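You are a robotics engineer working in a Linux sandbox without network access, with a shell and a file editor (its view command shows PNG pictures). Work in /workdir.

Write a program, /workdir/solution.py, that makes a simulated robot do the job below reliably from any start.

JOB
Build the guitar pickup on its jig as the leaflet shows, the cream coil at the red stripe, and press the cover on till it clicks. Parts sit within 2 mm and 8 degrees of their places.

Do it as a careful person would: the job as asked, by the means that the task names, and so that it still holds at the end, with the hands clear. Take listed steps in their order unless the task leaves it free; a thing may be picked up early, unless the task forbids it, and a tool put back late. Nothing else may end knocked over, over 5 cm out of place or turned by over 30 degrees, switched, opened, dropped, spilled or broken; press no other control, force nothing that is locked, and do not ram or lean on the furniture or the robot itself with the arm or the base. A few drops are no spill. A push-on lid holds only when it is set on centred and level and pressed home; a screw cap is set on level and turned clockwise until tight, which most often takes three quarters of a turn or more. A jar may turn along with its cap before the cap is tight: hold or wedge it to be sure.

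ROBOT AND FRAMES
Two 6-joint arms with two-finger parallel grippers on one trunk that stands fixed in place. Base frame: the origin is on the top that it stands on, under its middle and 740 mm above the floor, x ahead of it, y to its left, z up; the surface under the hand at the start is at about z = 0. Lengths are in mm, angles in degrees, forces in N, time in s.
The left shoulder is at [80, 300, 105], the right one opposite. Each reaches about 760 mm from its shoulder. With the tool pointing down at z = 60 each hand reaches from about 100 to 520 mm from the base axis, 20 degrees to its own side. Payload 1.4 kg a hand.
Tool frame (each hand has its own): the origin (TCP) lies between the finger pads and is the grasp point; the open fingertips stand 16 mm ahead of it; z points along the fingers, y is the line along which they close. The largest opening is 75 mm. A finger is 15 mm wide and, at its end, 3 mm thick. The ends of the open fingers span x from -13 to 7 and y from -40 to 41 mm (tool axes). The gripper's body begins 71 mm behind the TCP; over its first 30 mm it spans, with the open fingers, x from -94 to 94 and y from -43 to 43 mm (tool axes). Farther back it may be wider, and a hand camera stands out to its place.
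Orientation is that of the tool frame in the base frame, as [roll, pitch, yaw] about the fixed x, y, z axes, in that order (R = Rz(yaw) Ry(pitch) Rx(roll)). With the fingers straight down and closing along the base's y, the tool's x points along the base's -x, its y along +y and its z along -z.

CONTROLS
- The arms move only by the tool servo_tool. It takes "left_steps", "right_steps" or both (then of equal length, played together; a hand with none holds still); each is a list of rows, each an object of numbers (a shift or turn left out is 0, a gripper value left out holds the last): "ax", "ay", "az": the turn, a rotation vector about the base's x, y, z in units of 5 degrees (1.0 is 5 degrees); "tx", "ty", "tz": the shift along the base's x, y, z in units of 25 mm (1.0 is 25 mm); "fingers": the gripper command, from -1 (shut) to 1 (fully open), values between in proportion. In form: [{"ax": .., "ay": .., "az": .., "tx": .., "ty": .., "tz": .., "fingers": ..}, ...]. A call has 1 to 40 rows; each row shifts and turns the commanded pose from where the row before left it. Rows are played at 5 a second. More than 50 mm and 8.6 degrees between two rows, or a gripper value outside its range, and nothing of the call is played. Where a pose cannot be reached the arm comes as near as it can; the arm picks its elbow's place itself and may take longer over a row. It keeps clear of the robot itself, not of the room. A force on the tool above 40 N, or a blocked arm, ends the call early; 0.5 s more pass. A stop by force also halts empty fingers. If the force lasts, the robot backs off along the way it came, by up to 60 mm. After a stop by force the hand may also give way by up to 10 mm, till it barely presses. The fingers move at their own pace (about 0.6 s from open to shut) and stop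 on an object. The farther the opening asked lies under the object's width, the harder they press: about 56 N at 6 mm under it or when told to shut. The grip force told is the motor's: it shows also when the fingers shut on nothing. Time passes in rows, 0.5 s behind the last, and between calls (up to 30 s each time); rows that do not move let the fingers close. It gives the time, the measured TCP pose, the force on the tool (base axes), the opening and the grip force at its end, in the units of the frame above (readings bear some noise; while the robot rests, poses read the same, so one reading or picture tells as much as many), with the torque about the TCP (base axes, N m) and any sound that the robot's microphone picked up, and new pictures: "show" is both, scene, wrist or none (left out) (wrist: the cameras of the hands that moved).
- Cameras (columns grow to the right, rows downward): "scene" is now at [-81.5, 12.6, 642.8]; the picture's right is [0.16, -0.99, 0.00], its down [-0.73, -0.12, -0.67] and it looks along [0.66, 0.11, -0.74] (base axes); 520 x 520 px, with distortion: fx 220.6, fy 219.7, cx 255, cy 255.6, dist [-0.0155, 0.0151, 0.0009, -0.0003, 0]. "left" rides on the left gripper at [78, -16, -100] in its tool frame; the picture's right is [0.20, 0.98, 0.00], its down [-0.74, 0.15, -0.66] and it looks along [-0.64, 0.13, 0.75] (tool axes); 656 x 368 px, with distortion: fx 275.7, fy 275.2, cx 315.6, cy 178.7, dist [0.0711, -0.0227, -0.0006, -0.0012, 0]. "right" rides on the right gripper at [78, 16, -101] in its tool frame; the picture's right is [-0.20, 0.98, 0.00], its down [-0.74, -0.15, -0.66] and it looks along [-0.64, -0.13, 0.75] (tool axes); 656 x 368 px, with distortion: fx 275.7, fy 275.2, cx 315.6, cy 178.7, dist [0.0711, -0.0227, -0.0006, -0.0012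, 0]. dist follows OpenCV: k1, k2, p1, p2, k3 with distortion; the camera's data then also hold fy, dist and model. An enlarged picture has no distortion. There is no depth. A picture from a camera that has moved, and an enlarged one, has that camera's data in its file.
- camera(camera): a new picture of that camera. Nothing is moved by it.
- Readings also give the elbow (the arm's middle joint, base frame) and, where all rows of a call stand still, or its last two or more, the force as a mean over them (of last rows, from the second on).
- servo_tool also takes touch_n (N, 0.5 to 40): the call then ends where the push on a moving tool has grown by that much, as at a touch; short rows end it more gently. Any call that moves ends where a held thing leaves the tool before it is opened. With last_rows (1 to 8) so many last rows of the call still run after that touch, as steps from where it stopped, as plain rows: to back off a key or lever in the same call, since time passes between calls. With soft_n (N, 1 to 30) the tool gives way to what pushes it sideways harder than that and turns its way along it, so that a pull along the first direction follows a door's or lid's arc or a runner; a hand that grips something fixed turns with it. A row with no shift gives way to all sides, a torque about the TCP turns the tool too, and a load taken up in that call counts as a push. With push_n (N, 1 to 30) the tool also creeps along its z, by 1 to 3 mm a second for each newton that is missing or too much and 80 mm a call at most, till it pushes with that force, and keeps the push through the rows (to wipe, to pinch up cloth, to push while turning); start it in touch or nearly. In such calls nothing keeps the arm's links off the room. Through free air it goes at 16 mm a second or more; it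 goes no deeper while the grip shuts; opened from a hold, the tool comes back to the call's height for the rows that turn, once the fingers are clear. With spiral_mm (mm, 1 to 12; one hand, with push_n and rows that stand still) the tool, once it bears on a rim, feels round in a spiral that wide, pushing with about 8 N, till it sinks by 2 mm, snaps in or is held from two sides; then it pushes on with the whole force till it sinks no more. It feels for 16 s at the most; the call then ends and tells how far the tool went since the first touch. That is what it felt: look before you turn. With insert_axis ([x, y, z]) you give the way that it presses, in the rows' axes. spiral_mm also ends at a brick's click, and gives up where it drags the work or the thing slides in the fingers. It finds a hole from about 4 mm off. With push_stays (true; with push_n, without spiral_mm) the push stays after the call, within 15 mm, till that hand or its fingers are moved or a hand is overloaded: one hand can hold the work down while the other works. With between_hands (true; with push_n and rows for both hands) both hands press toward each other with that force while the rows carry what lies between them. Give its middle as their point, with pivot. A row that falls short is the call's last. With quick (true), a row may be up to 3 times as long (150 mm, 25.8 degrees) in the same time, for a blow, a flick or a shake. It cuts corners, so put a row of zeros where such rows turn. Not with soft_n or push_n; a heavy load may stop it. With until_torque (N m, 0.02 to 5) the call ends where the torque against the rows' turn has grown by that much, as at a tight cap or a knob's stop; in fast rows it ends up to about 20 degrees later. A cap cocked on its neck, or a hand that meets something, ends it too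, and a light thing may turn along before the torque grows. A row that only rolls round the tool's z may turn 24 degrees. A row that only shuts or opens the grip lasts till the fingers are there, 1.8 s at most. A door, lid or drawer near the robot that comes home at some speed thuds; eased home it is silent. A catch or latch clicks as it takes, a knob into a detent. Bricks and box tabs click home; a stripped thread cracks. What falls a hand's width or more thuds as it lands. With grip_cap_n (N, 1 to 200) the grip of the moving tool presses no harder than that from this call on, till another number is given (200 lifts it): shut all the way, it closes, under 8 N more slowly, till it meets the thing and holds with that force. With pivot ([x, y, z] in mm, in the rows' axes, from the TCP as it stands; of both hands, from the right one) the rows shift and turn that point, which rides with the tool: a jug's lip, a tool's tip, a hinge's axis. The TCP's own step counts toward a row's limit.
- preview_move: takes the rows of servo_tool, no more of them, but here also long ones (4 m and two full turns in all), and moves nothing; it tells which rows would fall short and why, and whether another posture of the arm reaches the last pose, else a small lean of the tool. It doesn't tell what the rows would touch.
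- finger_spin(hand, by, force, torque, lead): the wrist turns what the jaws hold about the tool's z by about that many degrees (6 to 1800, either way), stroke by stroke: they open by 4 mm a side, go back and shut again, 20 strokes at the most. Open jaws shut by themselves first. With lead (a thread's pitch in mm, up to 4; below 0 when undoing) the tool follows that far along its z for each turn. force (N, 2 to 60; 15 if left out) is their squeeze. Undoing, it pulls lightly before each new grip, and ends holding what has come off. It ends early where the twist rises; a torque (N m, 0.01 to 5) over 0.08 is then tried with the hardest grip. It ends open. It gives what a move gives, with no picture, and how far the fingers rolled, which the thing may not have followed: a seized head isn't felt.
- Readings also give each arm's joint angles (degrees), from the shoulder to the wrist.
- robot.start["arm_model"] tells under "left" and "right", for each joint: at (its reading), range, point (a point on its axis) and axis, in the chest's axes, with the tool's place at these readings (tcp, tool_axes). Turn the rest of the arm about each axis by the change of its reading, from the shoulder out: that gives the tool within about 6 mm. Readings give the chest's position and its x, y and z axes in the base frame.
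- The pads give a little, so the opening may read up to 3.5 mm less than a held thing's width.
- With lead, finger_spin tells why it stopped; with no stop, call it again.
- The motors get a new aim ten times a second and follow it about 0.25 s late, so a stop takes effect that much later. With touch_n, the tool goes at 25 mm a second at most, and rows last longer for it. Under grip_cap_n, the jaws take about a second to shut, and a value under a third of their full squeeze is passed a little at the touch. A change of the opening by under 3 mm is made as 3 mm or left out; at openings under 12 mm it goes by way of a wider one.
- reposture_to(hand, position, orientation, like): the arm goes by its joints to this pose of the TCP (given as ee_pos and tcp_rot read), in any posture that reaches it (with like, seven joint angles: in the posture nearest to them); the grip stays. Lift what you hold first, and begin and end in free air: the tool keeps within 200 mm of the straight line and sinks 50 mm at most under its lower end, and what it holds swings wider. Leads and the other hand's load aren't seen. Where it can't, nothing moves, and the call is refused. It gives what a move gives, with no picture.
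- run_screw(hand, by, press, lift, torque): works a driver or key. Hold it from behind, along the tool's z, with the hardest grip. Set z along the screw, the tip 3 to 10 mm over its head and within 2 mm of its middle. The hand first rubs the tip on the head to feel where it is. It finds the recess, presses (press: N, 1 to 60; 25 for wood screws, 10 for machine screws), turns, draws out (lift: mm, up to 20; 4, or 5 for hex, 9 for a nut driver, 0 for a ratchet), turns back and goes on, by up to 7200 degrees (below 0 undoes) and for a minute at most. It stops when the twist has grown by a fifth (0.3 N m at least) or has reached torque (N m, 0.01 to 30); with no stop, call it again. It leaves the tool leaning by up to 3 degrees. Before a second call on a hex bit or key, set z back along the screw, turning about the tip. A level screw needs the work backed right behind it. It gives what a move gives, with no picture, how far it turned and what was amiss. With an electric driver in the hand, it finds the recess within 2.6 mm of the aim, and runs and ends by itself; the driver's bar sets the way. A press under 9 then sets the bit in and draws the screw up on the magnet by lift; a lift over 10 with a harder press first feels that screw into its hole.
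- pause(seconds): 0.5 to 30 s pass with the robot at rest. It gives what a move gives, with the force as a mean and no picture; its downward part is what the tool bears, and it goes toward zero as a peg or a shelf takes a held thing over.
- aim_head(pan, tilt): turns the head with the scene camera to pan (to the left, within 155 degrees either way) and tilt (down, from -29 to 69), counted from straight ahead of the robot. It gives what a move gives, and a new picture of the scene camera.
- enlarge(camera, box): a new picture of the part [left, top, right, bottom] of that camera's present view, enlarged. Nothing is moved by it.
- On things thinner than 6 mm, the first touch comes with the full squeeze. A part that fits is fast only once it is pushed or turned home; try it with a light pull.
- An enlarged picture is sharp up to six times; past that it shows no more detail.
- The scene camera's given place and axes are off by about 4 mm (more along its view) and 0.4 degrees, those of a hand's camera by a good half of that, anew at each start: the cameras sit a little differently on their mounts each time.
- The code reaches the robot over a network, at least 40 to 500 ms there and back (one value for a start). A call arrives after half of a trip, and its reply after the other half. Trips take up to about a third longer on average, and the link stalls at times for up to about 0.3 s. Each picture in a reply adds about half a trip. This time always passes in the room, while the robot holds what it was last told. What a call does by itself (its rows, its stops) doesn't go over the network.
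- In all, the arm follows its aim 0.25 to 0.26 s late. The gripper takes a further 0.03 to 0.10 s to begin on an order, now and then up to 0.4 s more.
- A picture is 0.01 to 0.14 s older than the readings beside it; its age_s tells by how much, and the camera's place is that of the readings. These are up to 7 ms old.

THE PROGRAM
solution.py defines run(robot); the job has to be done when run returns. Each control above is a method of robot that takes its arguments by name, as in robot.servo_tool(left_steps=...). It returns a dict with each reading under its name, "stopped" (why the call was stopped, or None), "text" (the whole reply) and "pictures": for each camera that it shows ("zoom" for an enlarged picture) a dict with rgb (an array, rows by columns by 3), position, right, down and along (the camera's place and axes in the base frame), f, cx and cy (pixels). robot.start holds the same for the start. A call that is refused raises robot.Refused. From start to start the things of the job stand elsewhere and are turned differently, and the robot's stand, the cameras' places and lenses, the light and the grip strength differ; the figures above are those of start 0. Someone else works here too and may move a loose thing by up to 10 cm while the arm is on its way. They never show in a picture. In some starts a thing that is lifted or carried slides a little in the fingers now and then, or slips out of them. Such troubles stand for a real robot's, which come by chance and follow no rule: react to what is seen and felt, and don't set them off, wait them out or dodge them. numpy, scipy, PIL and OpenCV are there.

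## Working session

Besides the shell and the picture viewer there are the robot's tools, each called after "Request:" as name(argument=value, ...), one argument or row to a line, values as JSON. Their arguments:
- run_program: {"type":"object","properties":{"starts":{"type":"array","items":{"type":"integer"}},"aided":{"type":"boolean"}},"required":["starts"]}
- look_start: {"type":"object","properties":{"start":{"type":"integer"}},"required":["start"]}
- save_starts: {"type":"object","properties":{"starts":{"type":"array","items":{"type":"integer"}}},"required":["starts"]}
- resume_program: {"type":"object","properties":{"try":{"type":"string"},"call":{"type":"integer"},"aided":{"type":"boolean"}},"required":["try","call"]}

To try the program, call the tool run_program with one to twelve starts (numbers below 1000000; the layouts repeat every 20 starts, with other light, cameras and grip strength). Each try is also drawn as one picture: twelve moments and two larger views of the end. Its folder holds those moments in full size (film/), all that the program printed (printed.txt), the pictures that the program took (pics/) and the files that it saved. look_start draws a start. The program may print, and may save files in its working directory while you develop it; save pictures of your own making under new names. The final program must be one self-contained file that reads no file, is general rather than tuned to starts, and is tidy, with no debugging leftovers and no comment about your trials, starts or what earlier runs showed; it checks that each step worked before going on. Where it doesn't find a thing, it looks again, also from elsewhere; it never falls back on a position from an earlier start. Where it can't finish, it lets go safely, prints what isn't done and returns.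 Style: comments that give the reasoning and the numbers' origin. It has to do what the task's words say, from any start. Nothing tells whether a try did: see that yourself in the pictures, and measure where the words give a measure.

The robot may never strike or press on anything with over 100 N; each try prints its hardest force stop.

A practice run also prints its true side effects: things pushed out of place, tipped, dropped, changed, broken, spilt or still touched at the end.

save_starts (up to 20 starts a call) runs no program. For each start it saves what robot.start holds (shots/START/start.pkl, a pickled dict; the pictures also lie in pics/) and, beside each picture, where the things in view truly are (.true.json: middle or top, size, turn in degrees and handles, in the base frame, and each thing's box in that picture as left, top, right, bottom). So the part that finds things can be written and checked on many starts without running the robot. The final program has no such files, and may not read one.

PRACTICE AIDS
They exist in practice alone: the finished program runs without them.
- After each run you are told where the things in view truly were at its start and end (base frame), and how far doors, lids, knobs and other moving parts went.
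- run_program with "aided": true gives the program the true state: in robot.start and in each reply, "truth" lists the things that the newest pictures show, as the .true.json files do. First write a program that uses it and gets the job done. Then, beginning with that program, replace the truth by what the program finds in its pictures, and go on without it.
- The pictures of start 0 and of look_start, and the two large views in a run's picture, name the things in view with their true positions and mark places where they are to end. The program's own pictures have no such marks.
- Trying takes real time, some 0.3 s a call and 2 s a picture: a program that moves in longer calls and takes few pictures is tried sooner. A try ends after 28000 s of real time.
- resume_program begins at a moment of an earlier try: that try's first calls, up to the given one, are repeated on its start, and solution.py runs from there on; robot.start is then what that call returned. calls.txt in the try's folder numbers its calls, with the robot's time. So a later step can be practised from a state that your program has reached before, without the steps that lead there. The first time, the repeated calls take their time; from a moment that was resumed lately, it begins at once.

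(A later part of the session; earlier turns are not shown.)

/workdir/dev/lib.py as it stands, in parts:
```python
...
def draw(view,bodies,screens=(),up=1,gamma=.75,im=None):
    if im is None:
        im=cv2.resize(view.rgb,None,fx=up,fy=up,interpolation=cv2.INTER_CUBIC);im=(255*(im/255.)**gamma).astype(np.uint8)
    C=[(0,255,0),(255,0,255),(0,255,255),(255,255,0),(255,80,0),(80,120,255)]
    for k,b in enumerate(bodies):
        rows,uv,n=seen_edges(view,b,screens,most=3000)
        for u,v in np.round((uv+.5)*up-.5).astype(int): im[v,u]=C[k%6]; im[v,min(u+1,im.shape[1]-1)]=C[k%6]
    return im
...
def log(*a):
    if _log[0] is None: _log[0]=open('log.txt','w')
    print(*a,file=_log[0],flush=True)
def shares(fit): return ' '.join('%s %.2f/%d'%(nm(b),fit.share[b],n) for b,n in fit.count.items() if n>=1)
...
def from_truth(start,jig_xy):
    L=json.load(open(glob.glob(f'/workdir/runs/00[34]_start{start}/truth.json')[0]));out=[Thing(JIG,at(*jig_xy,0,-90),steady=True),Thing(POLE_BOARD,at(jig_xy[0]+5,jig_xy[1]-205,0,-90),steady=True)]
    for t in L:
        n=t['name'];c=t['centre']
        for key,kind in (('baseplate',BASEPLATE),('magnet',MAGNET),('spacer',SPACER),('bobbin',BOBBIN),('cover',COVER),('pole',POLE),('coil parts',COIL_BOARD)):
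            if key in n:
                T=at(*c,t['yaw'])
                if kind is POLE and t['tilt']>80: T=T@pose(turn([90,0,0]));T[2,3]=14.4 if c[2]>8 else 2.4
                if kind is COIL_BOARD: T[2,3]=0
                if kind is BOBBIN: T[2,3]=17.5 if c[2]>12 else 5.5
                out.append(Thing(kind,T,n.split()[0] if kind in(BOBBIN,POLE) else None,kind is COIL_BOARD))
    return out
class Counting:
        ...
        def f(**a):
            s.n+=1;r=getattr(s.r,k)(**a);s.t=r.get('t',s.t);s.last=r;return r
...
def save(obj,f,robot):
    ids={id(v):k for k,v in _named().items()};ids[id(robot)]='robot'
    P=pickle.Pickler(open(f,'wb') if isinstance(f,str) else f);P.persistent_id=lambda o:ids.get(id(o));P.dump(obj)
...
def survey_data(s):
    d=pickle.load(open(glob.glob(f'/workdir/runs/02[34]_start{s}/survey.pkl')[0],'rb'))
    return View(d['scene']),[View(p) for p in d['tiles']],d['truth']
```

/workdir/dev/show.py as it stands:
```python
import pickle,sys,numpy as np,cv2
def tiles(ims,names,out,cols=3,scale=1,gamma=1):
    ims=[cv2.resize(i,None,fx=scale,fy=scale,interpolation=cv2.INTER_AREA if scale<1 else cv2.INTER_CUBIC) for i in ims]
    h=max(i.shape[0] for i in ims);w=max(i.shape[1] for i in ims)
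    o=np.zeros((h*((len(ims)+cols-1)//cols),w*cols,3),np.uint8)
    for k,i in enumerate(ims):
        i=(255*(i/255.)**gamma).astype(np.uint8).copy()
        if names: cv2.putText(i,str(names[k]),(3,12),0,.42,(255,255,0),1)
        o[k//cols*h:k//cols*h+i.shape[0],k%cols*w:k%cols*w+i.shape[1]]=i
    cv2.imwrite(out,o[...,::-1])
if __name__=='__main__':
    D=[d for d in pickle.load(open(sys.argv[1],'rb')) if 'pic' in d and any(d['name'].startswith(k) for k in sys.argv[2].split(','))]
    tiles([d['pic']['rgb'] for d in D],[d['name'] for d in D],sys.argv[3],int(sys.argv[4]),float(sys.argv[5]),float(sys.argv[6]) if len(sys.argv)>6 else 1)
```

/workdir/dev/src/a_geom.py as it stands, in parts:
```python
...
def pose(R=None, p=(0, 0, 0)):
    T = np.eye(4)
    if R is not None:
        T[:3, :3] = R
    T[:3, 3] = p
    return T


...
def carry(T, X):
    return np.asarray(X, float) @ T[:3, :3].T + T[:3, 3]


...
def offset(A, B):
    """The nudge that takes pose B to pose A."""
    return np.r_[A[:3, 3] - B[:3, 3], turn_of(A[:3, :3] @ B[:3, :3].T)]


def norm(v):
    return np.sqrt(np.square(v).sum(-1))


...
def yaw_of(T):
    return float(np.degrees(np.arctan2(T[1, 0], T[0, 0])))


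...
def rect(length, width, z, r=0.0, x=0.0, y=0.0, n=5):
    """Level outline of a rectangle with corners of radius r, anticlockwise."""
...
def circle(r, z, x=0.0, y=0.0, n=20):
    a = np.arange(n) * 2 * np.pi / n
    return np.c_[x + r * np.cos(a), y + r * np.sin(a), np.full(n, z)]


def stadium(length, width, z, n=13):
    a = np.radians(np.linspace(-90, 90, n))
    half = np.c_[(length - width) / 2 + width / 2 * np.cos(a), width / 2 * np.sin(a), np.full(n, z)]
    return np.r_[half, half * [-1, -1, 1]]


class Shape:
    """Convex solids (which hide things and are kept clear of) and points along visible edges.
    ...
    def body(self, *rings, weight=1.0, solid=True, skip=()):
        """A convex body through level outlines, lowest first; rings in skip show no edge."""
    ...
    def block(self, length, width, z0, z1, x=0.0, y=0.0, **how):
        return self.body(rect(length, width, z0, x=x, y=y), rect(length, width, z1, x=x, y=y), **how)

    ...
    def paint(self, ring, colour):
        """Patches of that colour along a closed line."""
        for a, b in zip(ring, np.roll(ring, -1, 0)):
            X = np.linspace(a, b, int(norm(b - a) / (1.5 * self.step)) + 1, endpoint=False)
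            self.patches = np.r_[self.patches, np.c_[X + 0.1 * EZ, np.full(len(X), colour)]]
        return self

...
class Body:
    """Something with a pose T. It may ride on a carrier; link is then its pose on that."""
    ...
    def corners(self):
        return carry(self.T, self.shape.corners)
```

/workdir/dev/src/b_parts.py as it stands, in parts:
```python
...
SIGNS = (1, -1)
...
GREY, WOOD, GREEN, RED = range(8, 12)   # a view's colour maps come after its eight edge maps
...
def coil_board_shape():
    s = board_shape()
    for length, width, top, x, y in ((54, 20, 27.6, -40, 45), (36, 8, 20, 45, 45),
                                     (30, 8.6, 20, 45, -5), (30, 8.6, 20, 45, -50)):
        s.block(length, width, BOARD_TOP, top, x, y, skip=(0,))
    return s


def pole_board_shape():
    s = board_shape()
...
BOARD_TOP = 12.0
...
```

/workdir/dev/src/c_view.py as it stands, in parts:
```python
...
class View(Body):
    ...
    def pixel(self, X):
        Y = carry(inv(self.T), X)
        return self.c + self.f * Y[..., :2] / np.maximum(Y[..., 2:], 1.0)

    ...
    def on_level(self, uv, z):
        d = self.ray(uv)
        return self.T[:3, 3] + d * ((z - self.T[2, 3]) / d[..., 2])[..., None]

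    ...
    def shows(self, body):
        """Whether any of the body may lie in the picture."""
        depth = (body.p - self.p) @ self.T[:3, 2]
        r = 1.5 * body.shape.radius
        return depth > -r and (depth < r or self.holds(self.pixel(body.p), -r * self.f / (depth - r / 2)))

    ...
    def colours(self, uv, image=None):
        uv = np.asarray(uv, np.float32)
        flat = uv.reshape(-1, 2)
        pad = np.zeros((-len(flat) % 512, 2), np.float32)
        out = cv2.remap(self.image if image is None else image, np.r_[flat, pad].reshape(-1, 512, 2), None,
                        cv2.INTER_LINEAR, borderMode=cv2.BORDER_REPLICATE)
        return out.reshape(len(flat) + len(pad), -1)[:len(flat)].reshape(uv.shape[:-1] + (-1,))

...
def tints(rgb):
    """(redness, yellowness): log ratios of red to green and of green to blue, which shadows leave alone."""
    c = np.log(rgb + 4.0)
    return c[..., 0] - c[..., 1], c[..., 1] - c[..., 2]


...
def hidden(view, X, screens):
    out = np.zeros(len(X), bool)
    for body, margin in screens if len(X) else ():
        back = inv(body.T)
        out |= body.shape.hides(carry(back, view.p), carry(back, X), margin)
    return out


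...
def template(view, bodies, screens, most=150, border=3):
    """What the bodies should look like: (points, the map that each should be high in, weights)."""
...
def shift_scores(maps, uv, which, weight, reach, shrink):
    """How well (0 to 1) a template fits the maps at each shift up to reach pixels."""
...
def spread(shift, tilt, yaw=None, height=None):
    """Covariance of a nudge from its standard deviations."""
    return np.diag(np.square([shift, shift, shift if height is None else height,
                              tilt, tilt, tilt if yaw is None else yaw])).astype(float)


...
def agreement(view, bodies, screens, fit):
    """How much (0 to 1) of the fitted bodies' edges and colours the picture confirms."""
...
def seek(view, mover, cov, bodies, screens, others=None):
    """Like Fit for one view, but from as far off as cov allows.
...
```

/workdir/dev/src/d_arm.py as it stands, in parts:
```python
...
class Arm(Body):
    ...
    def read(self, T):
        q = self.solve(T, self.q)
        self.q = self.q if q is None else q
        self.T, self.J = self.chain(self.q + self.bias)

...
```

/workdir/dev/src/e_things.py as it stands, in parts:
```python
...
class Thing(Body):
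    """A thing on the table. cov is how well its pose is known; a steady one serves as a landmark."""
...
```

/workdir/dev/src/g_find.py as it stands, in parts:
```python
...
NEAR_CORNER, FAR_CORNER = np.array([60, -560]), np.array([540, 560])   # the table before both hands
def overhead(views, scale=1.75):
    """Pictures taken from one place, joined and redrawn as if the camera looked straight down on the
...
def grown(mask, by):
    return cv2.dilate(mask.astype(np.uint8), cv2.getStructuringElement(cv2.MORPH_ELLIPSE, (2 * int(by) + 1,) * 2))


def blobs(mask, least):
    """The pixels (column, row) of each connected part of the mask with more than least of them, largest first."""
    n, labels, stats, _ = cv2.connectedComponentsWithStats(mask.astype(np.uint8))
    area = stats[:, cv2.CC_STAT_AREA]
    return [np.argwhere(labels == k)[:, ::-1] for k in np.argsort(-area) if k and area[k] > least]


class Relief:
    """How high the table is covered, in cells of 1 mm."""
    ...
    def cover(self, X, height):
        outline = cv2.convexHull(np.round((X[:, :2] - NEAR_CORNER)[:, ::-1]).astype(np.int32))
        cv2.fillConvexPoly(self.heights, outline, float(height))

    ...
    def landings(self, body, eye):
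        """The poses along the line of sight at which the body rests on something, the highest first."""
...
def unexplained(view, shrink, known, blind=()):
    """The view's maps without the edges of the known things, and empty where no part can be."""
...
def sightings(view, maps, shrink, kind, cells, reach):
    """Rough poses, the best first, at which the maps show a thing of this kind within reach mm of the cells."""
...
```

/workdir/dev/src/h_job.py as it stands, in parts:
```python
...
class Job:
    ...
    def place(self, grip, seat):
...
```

```bash
cd /workdir; python3 - <<'E'
p='dev/src/b_parts.py';s=open(p).read()
s=s.replace('''        s.block(length, width, BOARD_TOP, top, x, y, skip=(0,))
    return s
''','''        s.block(length, width, BOARD_TOP, top, x, y, skip=(0,))
    for y in (-5, -50):   # the spacers' blocks tell which way round the board lies
        s.paint(rect(26, 2, 20, x=45, y=y), WOOD).paint(rect(26, 2, BOARD_TOP, x=-45, y=y), GREEN)
    return s
''')
open(p,'w').write(s)
E
cat >> dev/src/g_find.py <<'E'


def lies_flat(T):
    return np.abs(T[2, :3]).max() > np.cos(np.radians(3))


def judge(view, maps, shrink, thing, relief, screens):
    """Fits a roughly placed thing and lets it come to rest. Gives how sure (0 to 1) the sighting is."""
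    cov = spread(2, 0.2 if lies_flat(thing.T) else 8, 4, 0.3)
    Fit({thing: cov}, [(view, thing, ())], (5, 4, 3, 2.5))
    whole, best = template(view, [thing], (), 200)[2].sum(), (0.0, thing.T)
    for thing.T in relief.landings(thing, view.p):
        fit = Fit({thing: cov}, [(view, thing, screens)], (3, 2.5, 2))
        X, which, weight = template(view, [thing], screens, 200)
        fresh = shift_scores(maps, view.pixel(X), which, weight, 0, shrink).item()
        # What is hidden counts a little against it, and so does the freedom of a tilted pose.
        sure = (fit.share[thing] + fresh) / 2 * min(1, weight.sum() / (0.8 * weight.sum() + 0.2 * whole + 1e-6))
        log('     ', thing.p, thing.T[2, :3], '%.2f %.2f %.2f' % (fit.share[thing], fresh, weight.sum() / (whole + 1e-6))) if os.environ.get('V') else 0  #D
        best = max(best, (sure - 0.04 * (not lies_flat(thing.T)), thing.T), key=lambda b: b[0])
    thing.T = best[1]
    return best[0]


def colour_of(view, thing, screens):
    """Cream or black for a coil, silver or gold for a pole, and the measure that it was told by."""
    if thing.kind is BOBBIN:
        side = np.sign((view.p - thing.p) @ thing.T[:3, 2])
        X = carry(thing.T, stadium(60, 11.5, 5.6 * side))
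        ground = np.median(view.image[::8, ::8].mean(2))
        value = np.median(view.colours(view.pixel(X)).mean(1)) / ground
        return "cream" if value > 0.75 else "black", value
    if thing.kind is POLE:
        up = thing.T[2, 2]
        X = carry(thing.T, circle(0.9, 9 * np.sign(up), n=8) if abs(up) > 0.5 else np.outer(np.arange(-7, 8), EZ))
        shown = ~hidden(view, X, [screen for screen in screens if screen[0] is not thing])
        value = tints(view.colours(view.pixel(X[shown] if shown.any() else X)).mean(0))[1]
        return "gold" if value > 0.55 else "silver", value
    return None, 0.0


def detect(view, kind, cells, reach, known, most, blind=()):
    """Up to most things of that kind near the cells, as (how sure, thing), the surest first."""
    shrink = max(1, round(np.median([view.scale(c) for c in cells]) * (0.55 if kind is POLE else 1.1)))
    maps, relief = unexplained(view, shrink, known, blind), Relief(known)
    screens = [(body, 0.2) for body in list(known) + list(blind) if view.shows(body)]
    tried, found = [], []
    for score, T in sightings(view, maps, shrink, kind, cells, reach):
        if len(tried) >= 2 * most + 4:
            break
        tried.append(T)
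        for R in [T[:3, :3]] + [np.eye(3)] * (kind is POLE and not T[2, 2] > 0.999):
            thing = Thing(kind, pose(R, T[:3, 3]))
            found.append((judge(view, maps, shrink, thing, relief, screens), thing))
    out = []
    for sure, thing in sorted(found, key=lambda f: -f[0]):
        X = carry(thing.T, kind.middle + np.outer([-0.6, 0, 0.6], kind.half * (kind.half == kind.half.max())))
        if not hidden(view, X, [(other, 0.5) for _, other in out]).any():
            out.append((sure, thing))
    return out[:most]


def find_fixtures(top):
    """The jig and the two boards. They lie flat on the table, which also sets the camera's height and tilt."""
    maps, out = top.maps(5), []
    cells = [np.array([300, y, 0.0]) for y in (-345, -115, 115, 345)]
    for kind in (JIG, POLE_BOARD, COIL_BOARD):
        thing = Thing(kind, sightings(top, maps, 5, kind, cells, 150)[0][1], steady=True)
        fit = seek(top, thing, spread(5, 0.01, 4, 0.01), [thing], ())
        if agreement(top, [thing], (), fit) > 0.55:
            out.append(thing)
            maps[:, top.cover([thing], 5) > 0] = 0
    free = {thing: spread(3, 0.01, 2, 0.01) for thing in out} | {top: spread(0.01, 0.4, 0.01, 5)}
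    fit = Fit(free, [(top, thing, ()) for thing in out], (4, 3, 2.5, 2, 2))
    log('fixtures', shares(fit), offset(top.T, top.told))  #D
    return out


def find_leaflet(view):
    """The leaflet as a slab: the brightest large patch, whose lower edge stands on the table."""
    light = view.image.min(2)
    X = view.on_level(np.moveaxis(np.indices(light.shape)[::-1], 0, -1), 0)
    ahead = (X[..., 0] > 300) & (np.abs(X[..., 1]) < 0.5 * X[..., 0] + 250) & (X[..., 0] < 1400)
    for uv in blobs(ahead & (light > 0.8 * np.percentile(light[ahead], 93)), 2000)[:1]:
        hull = view.on_level(cv2.convexHull(uv.astype(np.int32))[:, 0], 0)
        a, b = (hull[(hull[:, 0] + k * hull[:, 1] / 2).argmin()] for k in SIGNS)
        # It is 420 by 297 mm and leans back by 25 degrees; a little less is on the safe side.
        foot, head = (rect(60, norm(b - a) + 8, z, x=27 + 0.42 * z) for z in (0, 280))
        return [Body(at(*(a + b) / 2, np.degrees(np.arctan2(*(b - a)[[1, 0]])) + 90), Shape(9).body(foot, head, weight=0))]
    return []


def find_clutter(top):
    """The leads (9 mm high) and the tray (26 mm): long patches of strong red, blue or yellow."""
    a, b = tints(top.image)
    relief, scale = Relief(), top.scale(np.zeros(3))
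    mask = np.zeros(a.shape, np.float32)
    for colour in (a - b > 0.7, b < -0.35, (b > 1.0) & (a < 0.5)):
        colour &= top.foreign == 0
        for uv in blobs(grown(colour, 4 * scale), 900 * scale ** 2):
            if max(cv2.minAreaRect(uv.astype(np.float32))[1]) > 106 * scale:
                uv = uv[colour[uv[:, 1], uv[:, 0]]]
                mask[uv[:, 1], uv[:, 0]] = 26 if len(uv) > 3000 * scale ** 2 else 9
    top.foreign |= grown(mask > 0, 2.5 * scale)
    cells = np.moveaxis(np.indices(relief.heights.shape), 0, -1) + NEAR_CORNER
    relief.heights = top.colours(top.pixel(np.dstack([cells, relief.heights])), cv2.dilate(mask, np.ones((9, 9))))[..., 0]
    return relief


def robot_bases():
    """Each arm's foot plate and column, with room for its upper arm."""
    shape = Shape(9).block(80, 200, 0, 10, weight=0).body(circle(52, 0, n=10), circle(52, 145, n=10), weight=0)
    return [Body(at(60, 300 * side), shape) for side in SIGNS]


def upper_arms():
    return [Body(at(65, 318 * side), Shape(9).body(circle(50, 80, n=10), circle(50, 400, n=10), weight=0)) for side in SIGNS]
E
cat > /tmp/t.py <<'E'
import sys; sys.path.insert(0,'/workdir/dev')
from lib import *
import lib
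_log=lib._log;_log[0]=sys.stdout
ims=[]
for s in range(0,20,1):
    sc,tl,tr=survey_data(s);t=time.time()
    top=overhead(tl)
    F=find_fixtures(top);L=find_leaflet(sc)
    top.foreign|=grown(top.cover(L+robot_bases()+upper_arms()),3)
    C=find_clutter(top)
    print(s,[(f.p.round(),round(yaw_of(f.T))) for f in F[2:]],L[0].p,round(yaw_of(L[0].T)),L[0].shape.corners[0,1].round()*2,'%.1f'%(time.time()-t))
    im=draw(top,F);im[top.foreign>0]=im[top.foreign>0]//2+np.array([0,90,0],np.uint8)
    ims.append(cv2.resize(im,None,fx=.25,fy=.25,interpolation=cv2.INTER_AREA))
    save((top,F,L,C,tr),f'/tmp/top{s}.pkl',None)
tiles(ims,range(20),'/tmp/a.png',4,1)
E
sed -i 's/ids\[id(robot)\]=.robot./ids[id(robot) if robot is not None else 0]="robot"/' dev/lib.py; rm /tmp/a.png; python3 /tmp/t.py
```

```text
fixtures jig 0.84/333 pole_board 0.93/447 coil_board 0.65/364 [ 0.   -0.   -1.89  0.28  0.25 -0.  ]
0 [(array([304., 288.,   0.]), -90)] [490.16 -22.95   0.  ] -170 430.0 5.5
fixtures jig 0.84/332 pole_board 0.89/446 coil_board 0.61/364 [ 0.    0.   -3.98 -0.18  0.26  0.  ]
1 [(array([307., 185.,   0.]), -90)] [497.72 -36.9    0.  ] -178 430.0 5.2
fixtures jig 0.82/335 pole_board 0.90/446 coil_board 0.65/364 [ 0.    0.   -7.83 -0.29  0.2   0.  ]
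2 [(array([257., 278.,   0.]), -93)] [457.1   0.3   0. ] -177 434.0 5.2
fixtures jig 0.84/331 pole_board 0.89/447 coil_board 0.69/365 [-0.   -0.   -1.01  0.02 -0.06 -0.  ]
3 [(array([301., 136.,   0.]), -90)] [ 492.32 -125.87    0.  ] -175 424.0 6.2
fixtures jig 0.81/333 pole_board 0.89/448 coil_board 0.68/364 [ 0.    0.   -1.32 -0.12  0.04  0.  ]
4 [(array([314., 240.,   0.]), -86)] [513.41 -16.18   0.  ] 174 428.0 5.4
fixtures jig 0.79/341 pole_board 0.88/447 coil_board 0.70/364 [ 0.   -0.   -4.71  0.06 -0.01 -0.  ]
5 [(array([247.,  89.,   0.]), -90)] [ 437.77 -199.83    0.  ] 175 432.0 5.4
fixtures jig 0.86/334 pole_board 0.92/447 coil_board 0.71/364 [ 0.   -0.    0.08  0.13  0.19 -0.  ]
6 [(array([304.,  85.,   0.]), -90)] [ 498.92 -138.66    0.  ] -171 430.0 5.3
fixtures jig 0.80/332 pole_board 0.90/446 coil_board 0.67/364 [-0.   -0.    1.15  0.25 -0.02 -0.  ]
7 [(array([306., 183.,  -0.]), -90)] [498.19 -49.07   0.  ] -172 426.0 5.8
fixtures jig 0.81/332 pole_board 0.92/447 coil_board 0.65/364 [ 0.   -0.    2.41  0.    0.25 -0.  ]
8 [(array([306., 277.,   0.]), -100)] [495.32  57.11   0.  ] 176 430.0 5.6
fixtures jig 0.85/333 pole_board 0.94/447 coil_board 0.67/364 [ 0.    0.   -0.51 -0.21  0.09  0.  ]
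9 [(array([303., 281.,   0.]), -90)] [494.23  -7.13   0.  ] 171 426.0 5.0
fixtures jig 0.84/334 pole_board 0.91/447 coil_board 0.69/364 [ 0.   -0.   -0.5   0.17  0.06 -0.  ]
10 [(array([304.,  88.,  -0.]), -90)] [ 493.15 -111.12    0.  ] 170 428.0 4.9
fixtures jig 0.86/332 pole_board 0.90/446 coil_board 0.67/364 [ 0.    0.   -4.51 -0.07 -0.01  0.  ]
11 [(array([311., 177.,   0.]), -83)] [490.79   7.41   0.  ] -179 428.0 5.1
fixtures jig 0.81/332 pole_board 0.91/447 coil_board 0.67/364 [ 0.    0.    2.2  -0.09  0.26  0.  ]
12 [(array([307., 284.,   0.]), -89)] [491.25  85.04   0.  ] -172 430.0 5.2
fixtures jig 0.84/333 pole_board 0.94/447 coil_board 0.65/364 [ 0.    0.   -0.12 -0.14  0.05  0.  ]
13 [(array([310., 271.,   0.]), -101)] [490.92  75.52   0.  ] -171 424.0 5.2
fixtures jig 0.84/332 pole_board 0.92/446 coil_board 0.65/364 [ 0.    0.   -6.49 -0.08  0.06  0.  ]
14 [(array([303., 184.,   0.]), -90)] [491.76 -66.29   0.  ] -179 428.0 4.8
fixtures jig 0.79/332 pole_board 0.86/446 coil_board 0.63/364 [ 0.    0.   -6.51 -0.1   0.25  0.  ]
15 [(array([302., 187.,   0.]), -90)] [501.84   5.18   0.  ] -175 434.0 5.0
fixtures jig 0.82/339 pole_board 0.91/447 coil_board 0.69/366 [ 0.   -0.   -3.99 -0.05  0.14  0.  ]
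16 [(array([260., 136.,   0.]), -94)] [ 447.85 -128.41    0.  ] 176 434.0 5.1
fixtures jig 0.82/339 pole_board 0.90/447 coil_board 0.70/365 [ 0.   -0.    0.01  0.26  0.05 -0.  ]
17 [(array([259., 136.,  -0.]), -90)] [ 442.7  -122.71    0.  ] -168 428.0 5.7
fixtures jig 0.81/332 pole_board 0.89/446 coil_board 0.65/364 [ 0.    0.   -7.31 -0.29  0.05  0.  ]
18 [(array([309., 184.,   0.]), -93)] [499.38 -26.91   0.  ] 175 430.0 4.9
fixtures jig 0.84/334 pole_board 0.92/447 coil_board 0.68/364 [ 0.    0.   -2.41 -0.14  0.05  0.  ]
19 [(array([301.,  87.,   0.]), -90)] [ 485.4  -205.84    0.  ] -178 430.0 6.1
```

View /tmp/a.png

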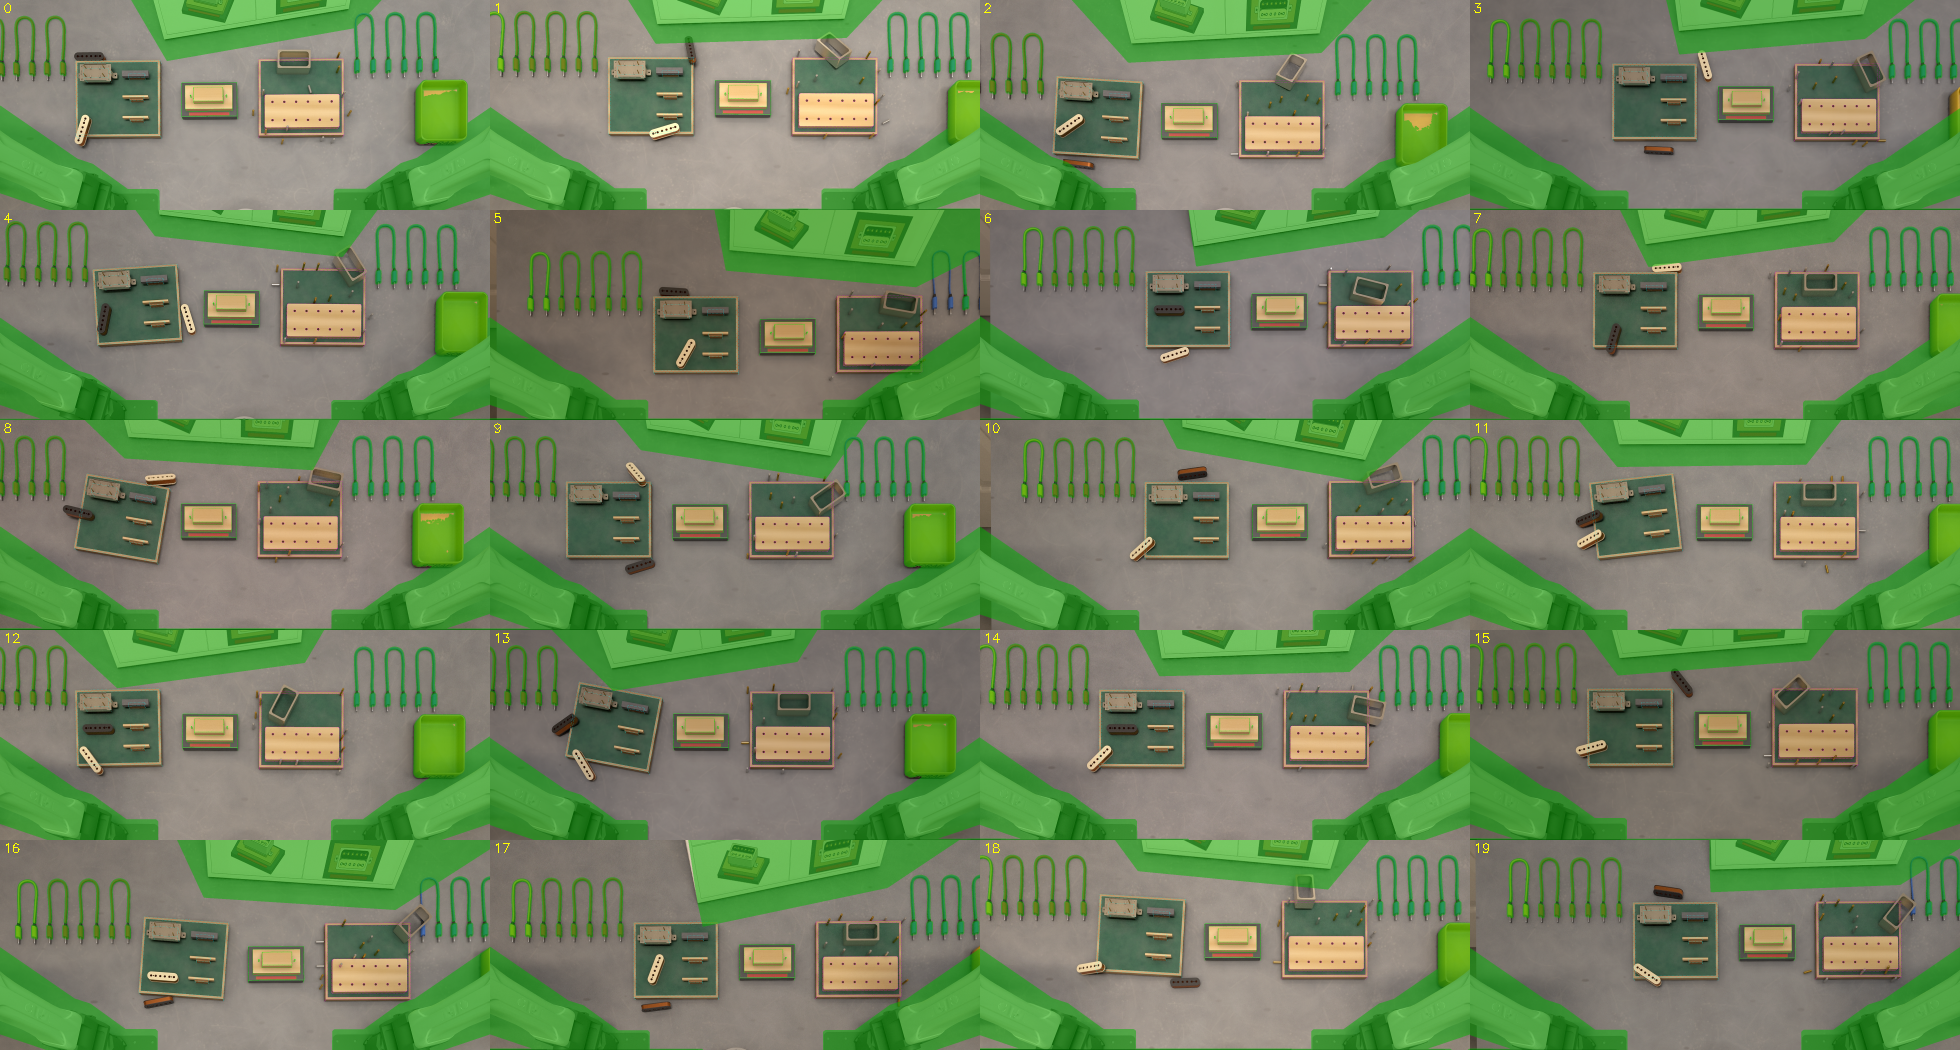

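```bash
cd /workdir; python3 - <<'E'
p='dev/src/g_find.py';s=open(p).read()
s=s.replace("np.degrees(np.arctan2(*(b - a)[[1, 0]])) + 90)","np.degrees(np.arctan2(*(b - a)[[1, 0]])) - 90)")
s=s.replace('''    for colour in (a - b > 0.7, b < -0.35, (b > 1.0) & (a < 0.5)):
        colour &= top.foreign == 0
        for uv in blobs(grown(colour, 4 * scale), 900 * scale ** 2):
            if max(cv2.minAreaRect(uv.astype(np.float32))[1]) > 106 * scale:''','''    free = (top.foreign | grown(top.cover(fixtures), 3)) == 0
    # Gold and copper are yellow too, but no part is over 90 mm long.
    for colour, least in ((a - b > 0.7, 30), (b < -0.35, 30), ((b > 1.0) & (a < 0.5), 100)):
        colour &= free
        for uv in blobs(grown(colour, 4 * scale), 300 * scale ** 2):
            if max(cv2.minAreaRect(uv.astype(np.float32))[1]) > least * scale:''').replace('def find_clutter(top):','def find_clutter(top, fixtures):')
s=s.replace("circle(52, 0, n=10), circle(52, 145, n=10)","circle(48, 0, n=10), circle(48, 135, n=10)").replace("Body(at(65, 318 * side), Shape(9).body(circle(50, 80, n=10), circle(50, 400, n=10), weight=0))","Body(at(65, 318 * side), Shape(9).body(circle(40, 90, n=10), circle(40, 400, n=10), weight=0))")
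s+='''

def cells_round(p, rings):
    """The middles of 100 mm squares on the table, in so many rings round that place."""
    steps = 100 * np.arange(-rings, rings + 1)
    cells = [np.array([p[0] + x, p[1] + y, 15]) for x in steps for y in steps]
    return [c for c in cells if np.all((c[:2] > NEAR_CORNER) & (c[:2] < FAR_CORNER))]
'''
open(p,'w').write(s)
E
cat > dev/t_find.py <<'E'
import sys; sys.path.insert(0,'/workdir/dev')
from lib import *
import lib
from multiprocessing import Pool
cv2.setNumThreads(1)
def one(s):
    sc,tl,tr=survey_data(s);t=time.time();o=[]
    top=overhead(tl)
    F=find_fixtures(top);L=find_leaflet(sc)
    top.foreign|=grown(top.cover(L+robot_bases()+upper_arms()),3)
    C=find_clutter(top,F)
    known=list(F)
    def rep(name,res,key):
        for sure,th in res:
            c=[x for x in tr if key in x['name'] and 'board' not in x['name']];d=[norm(th.p[:2]-off[:2]-x['centre'][:2]) for x in c];x=c[int(np.argmin(d))]
            e=th.p-off-x['centre'];col,val=colour_of(top,th,[(b,.2) for b in known]);tilt=np.degrees(np.arccos(min(1,abs(th.T[2,2]))))
            bad=norm(e)>4 or (col and col not in x['name']) or abs(tilt-min(x['tilt'],180-x['tilt']))>6
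            o.append('%s%s%.2f'%('!' if bad else '',name,sure)+('/%.2f'%val if col else '')+(str(e.round().astype(int)).replace(' ',',').replace(',,',',')+'t%d/%d'%(tilt,x['tilt']) if bad else ''))
    pl=[x for x in tr if 'baseplate' in x['name']][0]['centre'];off=carry(F[2].T,[-40,45,29])-pl;off[2]=0
    maps=unexplained(top,2,known);rel=Relief(known);scr=[(b,.2) for b in known]
    for kind,p,key in ((BASEPLATE,(-40,45,28.8),'basepl'),(MAGNET,(45,45,23),'magnet'),(SPACER,(45,-5,23),'spacer'),(SPACER,(45,-50,23),'spacer')):
        th=Thing(kind,F[2].T@at(*p));rep(key[0],[(judge(top,maps,2,th,rel,scr),th)],key);known.append(th)
    t1=time.time()
    res=detect(top,BOBBIN,cells_round(F[2].p,1),55,known,3);rep('B',res,'bobbin');known+=[x[1] for x in res[:2]]
    tray=[x for x in tr if 'tray' in x['name']][0]['centre'];off=F[1].p-np.array([tray[0]+40,tray[1]+307,0])
    res=detect(top,COVER,cells_round(F[1].p,1),55,known,2);rep('C',res,'cover');known+=[x[1] for x in res[:1]];t2=time.time()
    res=detect(top,POLE,cells_round(F[1].p,1),55,known,14);rep('',res,'pole piece');known+=[x[1] for x in res]
    cv2.imwrite(f'/tmp/f{s}.png',draw(top,known[3:],[(b,.2) for b in known])[...,::-1]);save((top,known,L,C,tr),f'/tmp/top{s}.pkl',None)
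    return '%d %s | %.0f %.0f'%(s,' '.join(o),t2-t1,time.time()-t2)
if __name__=='__main__':
    with Pool(2) as P:
        for r in P.imap(one,[int(a) for a in sys.argv[1:]] or range(20)): print(r,flush=True)
E
export OMP_NUM_THREADS=1 OPENBLAS_NUM_THREADS=1; cd /tmp; time python3 /workdir/dev/t_find.py 0 1 2 6 11 14
```

```text
0 b0.70 m0.00 s0.81 s0.81 B0.78/1.69 B0.69/0.34 !B0.48/0.51[-69,-33,27]t23/0 C0.91 !C0.41[,9,1,10]t89/0 0.83/1.04 0.83/1.05 0.81/1.14 0.80/1.11 !0.78/1.18[,3,-1,0]t14/0 0.78/1.09 0.75/0.12 !0.64/0.10[,6,-3,0]t29/0 0.60/1.11 !0.59/0.07[,-6,-45,-12]t29/0 0.55/1.68 !0.53/0.14[-3,3,7]t28/90 !0.47/0.92[-5,0,0]t0/0 !0.36/0.50[,4,-2,0]t0/0 | 5 3
1 b0.72 m0.00 s0.74 s0.77 B0.76/1.78 B0.74/0.43 !B0.35/1.16[,25,-57,,0]t0/0 !C0.50[-6,4,7]t14/15 !C0.37[-30,18,,9]t19/15 0.83/1.16 0.83/1.10 0.82/1.06 0.70/0.16 0.70/1.19 0.68/1.17 0.68/0.15 !0.66/0.15[-4,3,10]t23/0 0.65/1.17 !0.62/1.07[-3,6,0]t28/0 !0.60/0.09[,-6,-26,,0]t29/0 !0.58/0.15[,4,-1,0]t22/0 0.58/0.14 !0.55/1.66[-3,3,0]t0/0 | 8 2
2 b0.70 m0.00 s0.78 s0.79 B0.77/0.32 B0.75/1.67 !B0.52/0.45[9,0,0]t89/90 C0.74 !C0.32[-125,109,,21]t89/13 0.85/1.20 0.84/1.21 0.82/1.19 0.82/1.21 0.77/0.07 !0.76/1.21[,5,-2,0]t28/0 !0.76/0.09[,4,-2,0]t24/0 0.72/1.26 !0.64/0.12[,6,-1,-1]t32/0 0.62/0.12 !0.59/1.62[-4,2,0]t0/0 !0.58/0.09[,15,-46,-12]t27/0 !0.55/1.46[-4,1,0]t0/0 !0.55/1.54[-4,2,0]t0/0 | 5 2
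6 b0.72 m0.00 s0.78 s0.78 B0.76/0.38 !B0.75/1.90[-1,-1,3]t6/0 !B0.50/1.05[34,-2,14]t22/0 C0.86 !C0.45[,9,-3,10]t89/0 0.84/1.02 0.78/1.00 0.72/0.07 0.72/1.02 0.71/0.07 !0.68/0.54[0,0,0]t89/90 !0.65/0.16[1,0,0]t23/0 !0.64/1.45[-5,5,0]t36/0 0.63/0.01 0.60/1.20 0.59/1.07 !0.58/0.09[,4,-3,0]t26/0 0.57/1.03 !0.45/0.97[-3,3,0]t0/0 | 5 2
11 b0.72 m0.00 s0.79 s0.80 B0.75/1.80 B0.74/0.31 !B0.49/0.87[,-20,-172,,3]t20/18 C0.71 C0.56 0.83/1.12 0.75/1.02 0.71/1.23 0.70/1.18 !0.70/1.22[-11,,8,18]t27/90 !0.68/1.17[-2,3,7]t25/90 !0.67/0.15[-5,2,11]t22/0 0.60/0.14 !0.60/0.06[-10,-55,,0]t33/0 !0.59/0.09[-10,-20,,0]t31/0 !0.58/0.15[,3,-2,0]t22/0 !0.56/0.12[,6,-4,0]t34/0 !0.28/0.07[-25,16,38]t0/90 !0.26/0.43[12,67,0]t0/0 | 5 2
14 b0.74 m0.00 s0.75 s0.82 B0.79/1.79 B0.75/0.38 !B0.42/0.87[,164,-126,,-9]t89/0 C0.85 !C0.42[2,5,7]t19/0 0.84/1.10 0.82/1.08 0.82/1.07 0.79/1.02 0.77/1.08 !0.75/1.12[,3,-2,0]t23/0 0.72/0.12 0.69/0.12 0.68/0.12 !0.57/0.14[-2,3,7]t23/90 !0.56/0.05[-39,-61,,0]t31/0 !0.56/1.57[-4,2,0]t0/0 !0.55/1.58[-4,2,0]t0/0 0.40/0.20 | 5 2
real	0m48.582s
user	1m2.730s
sys	0m1.575s
```

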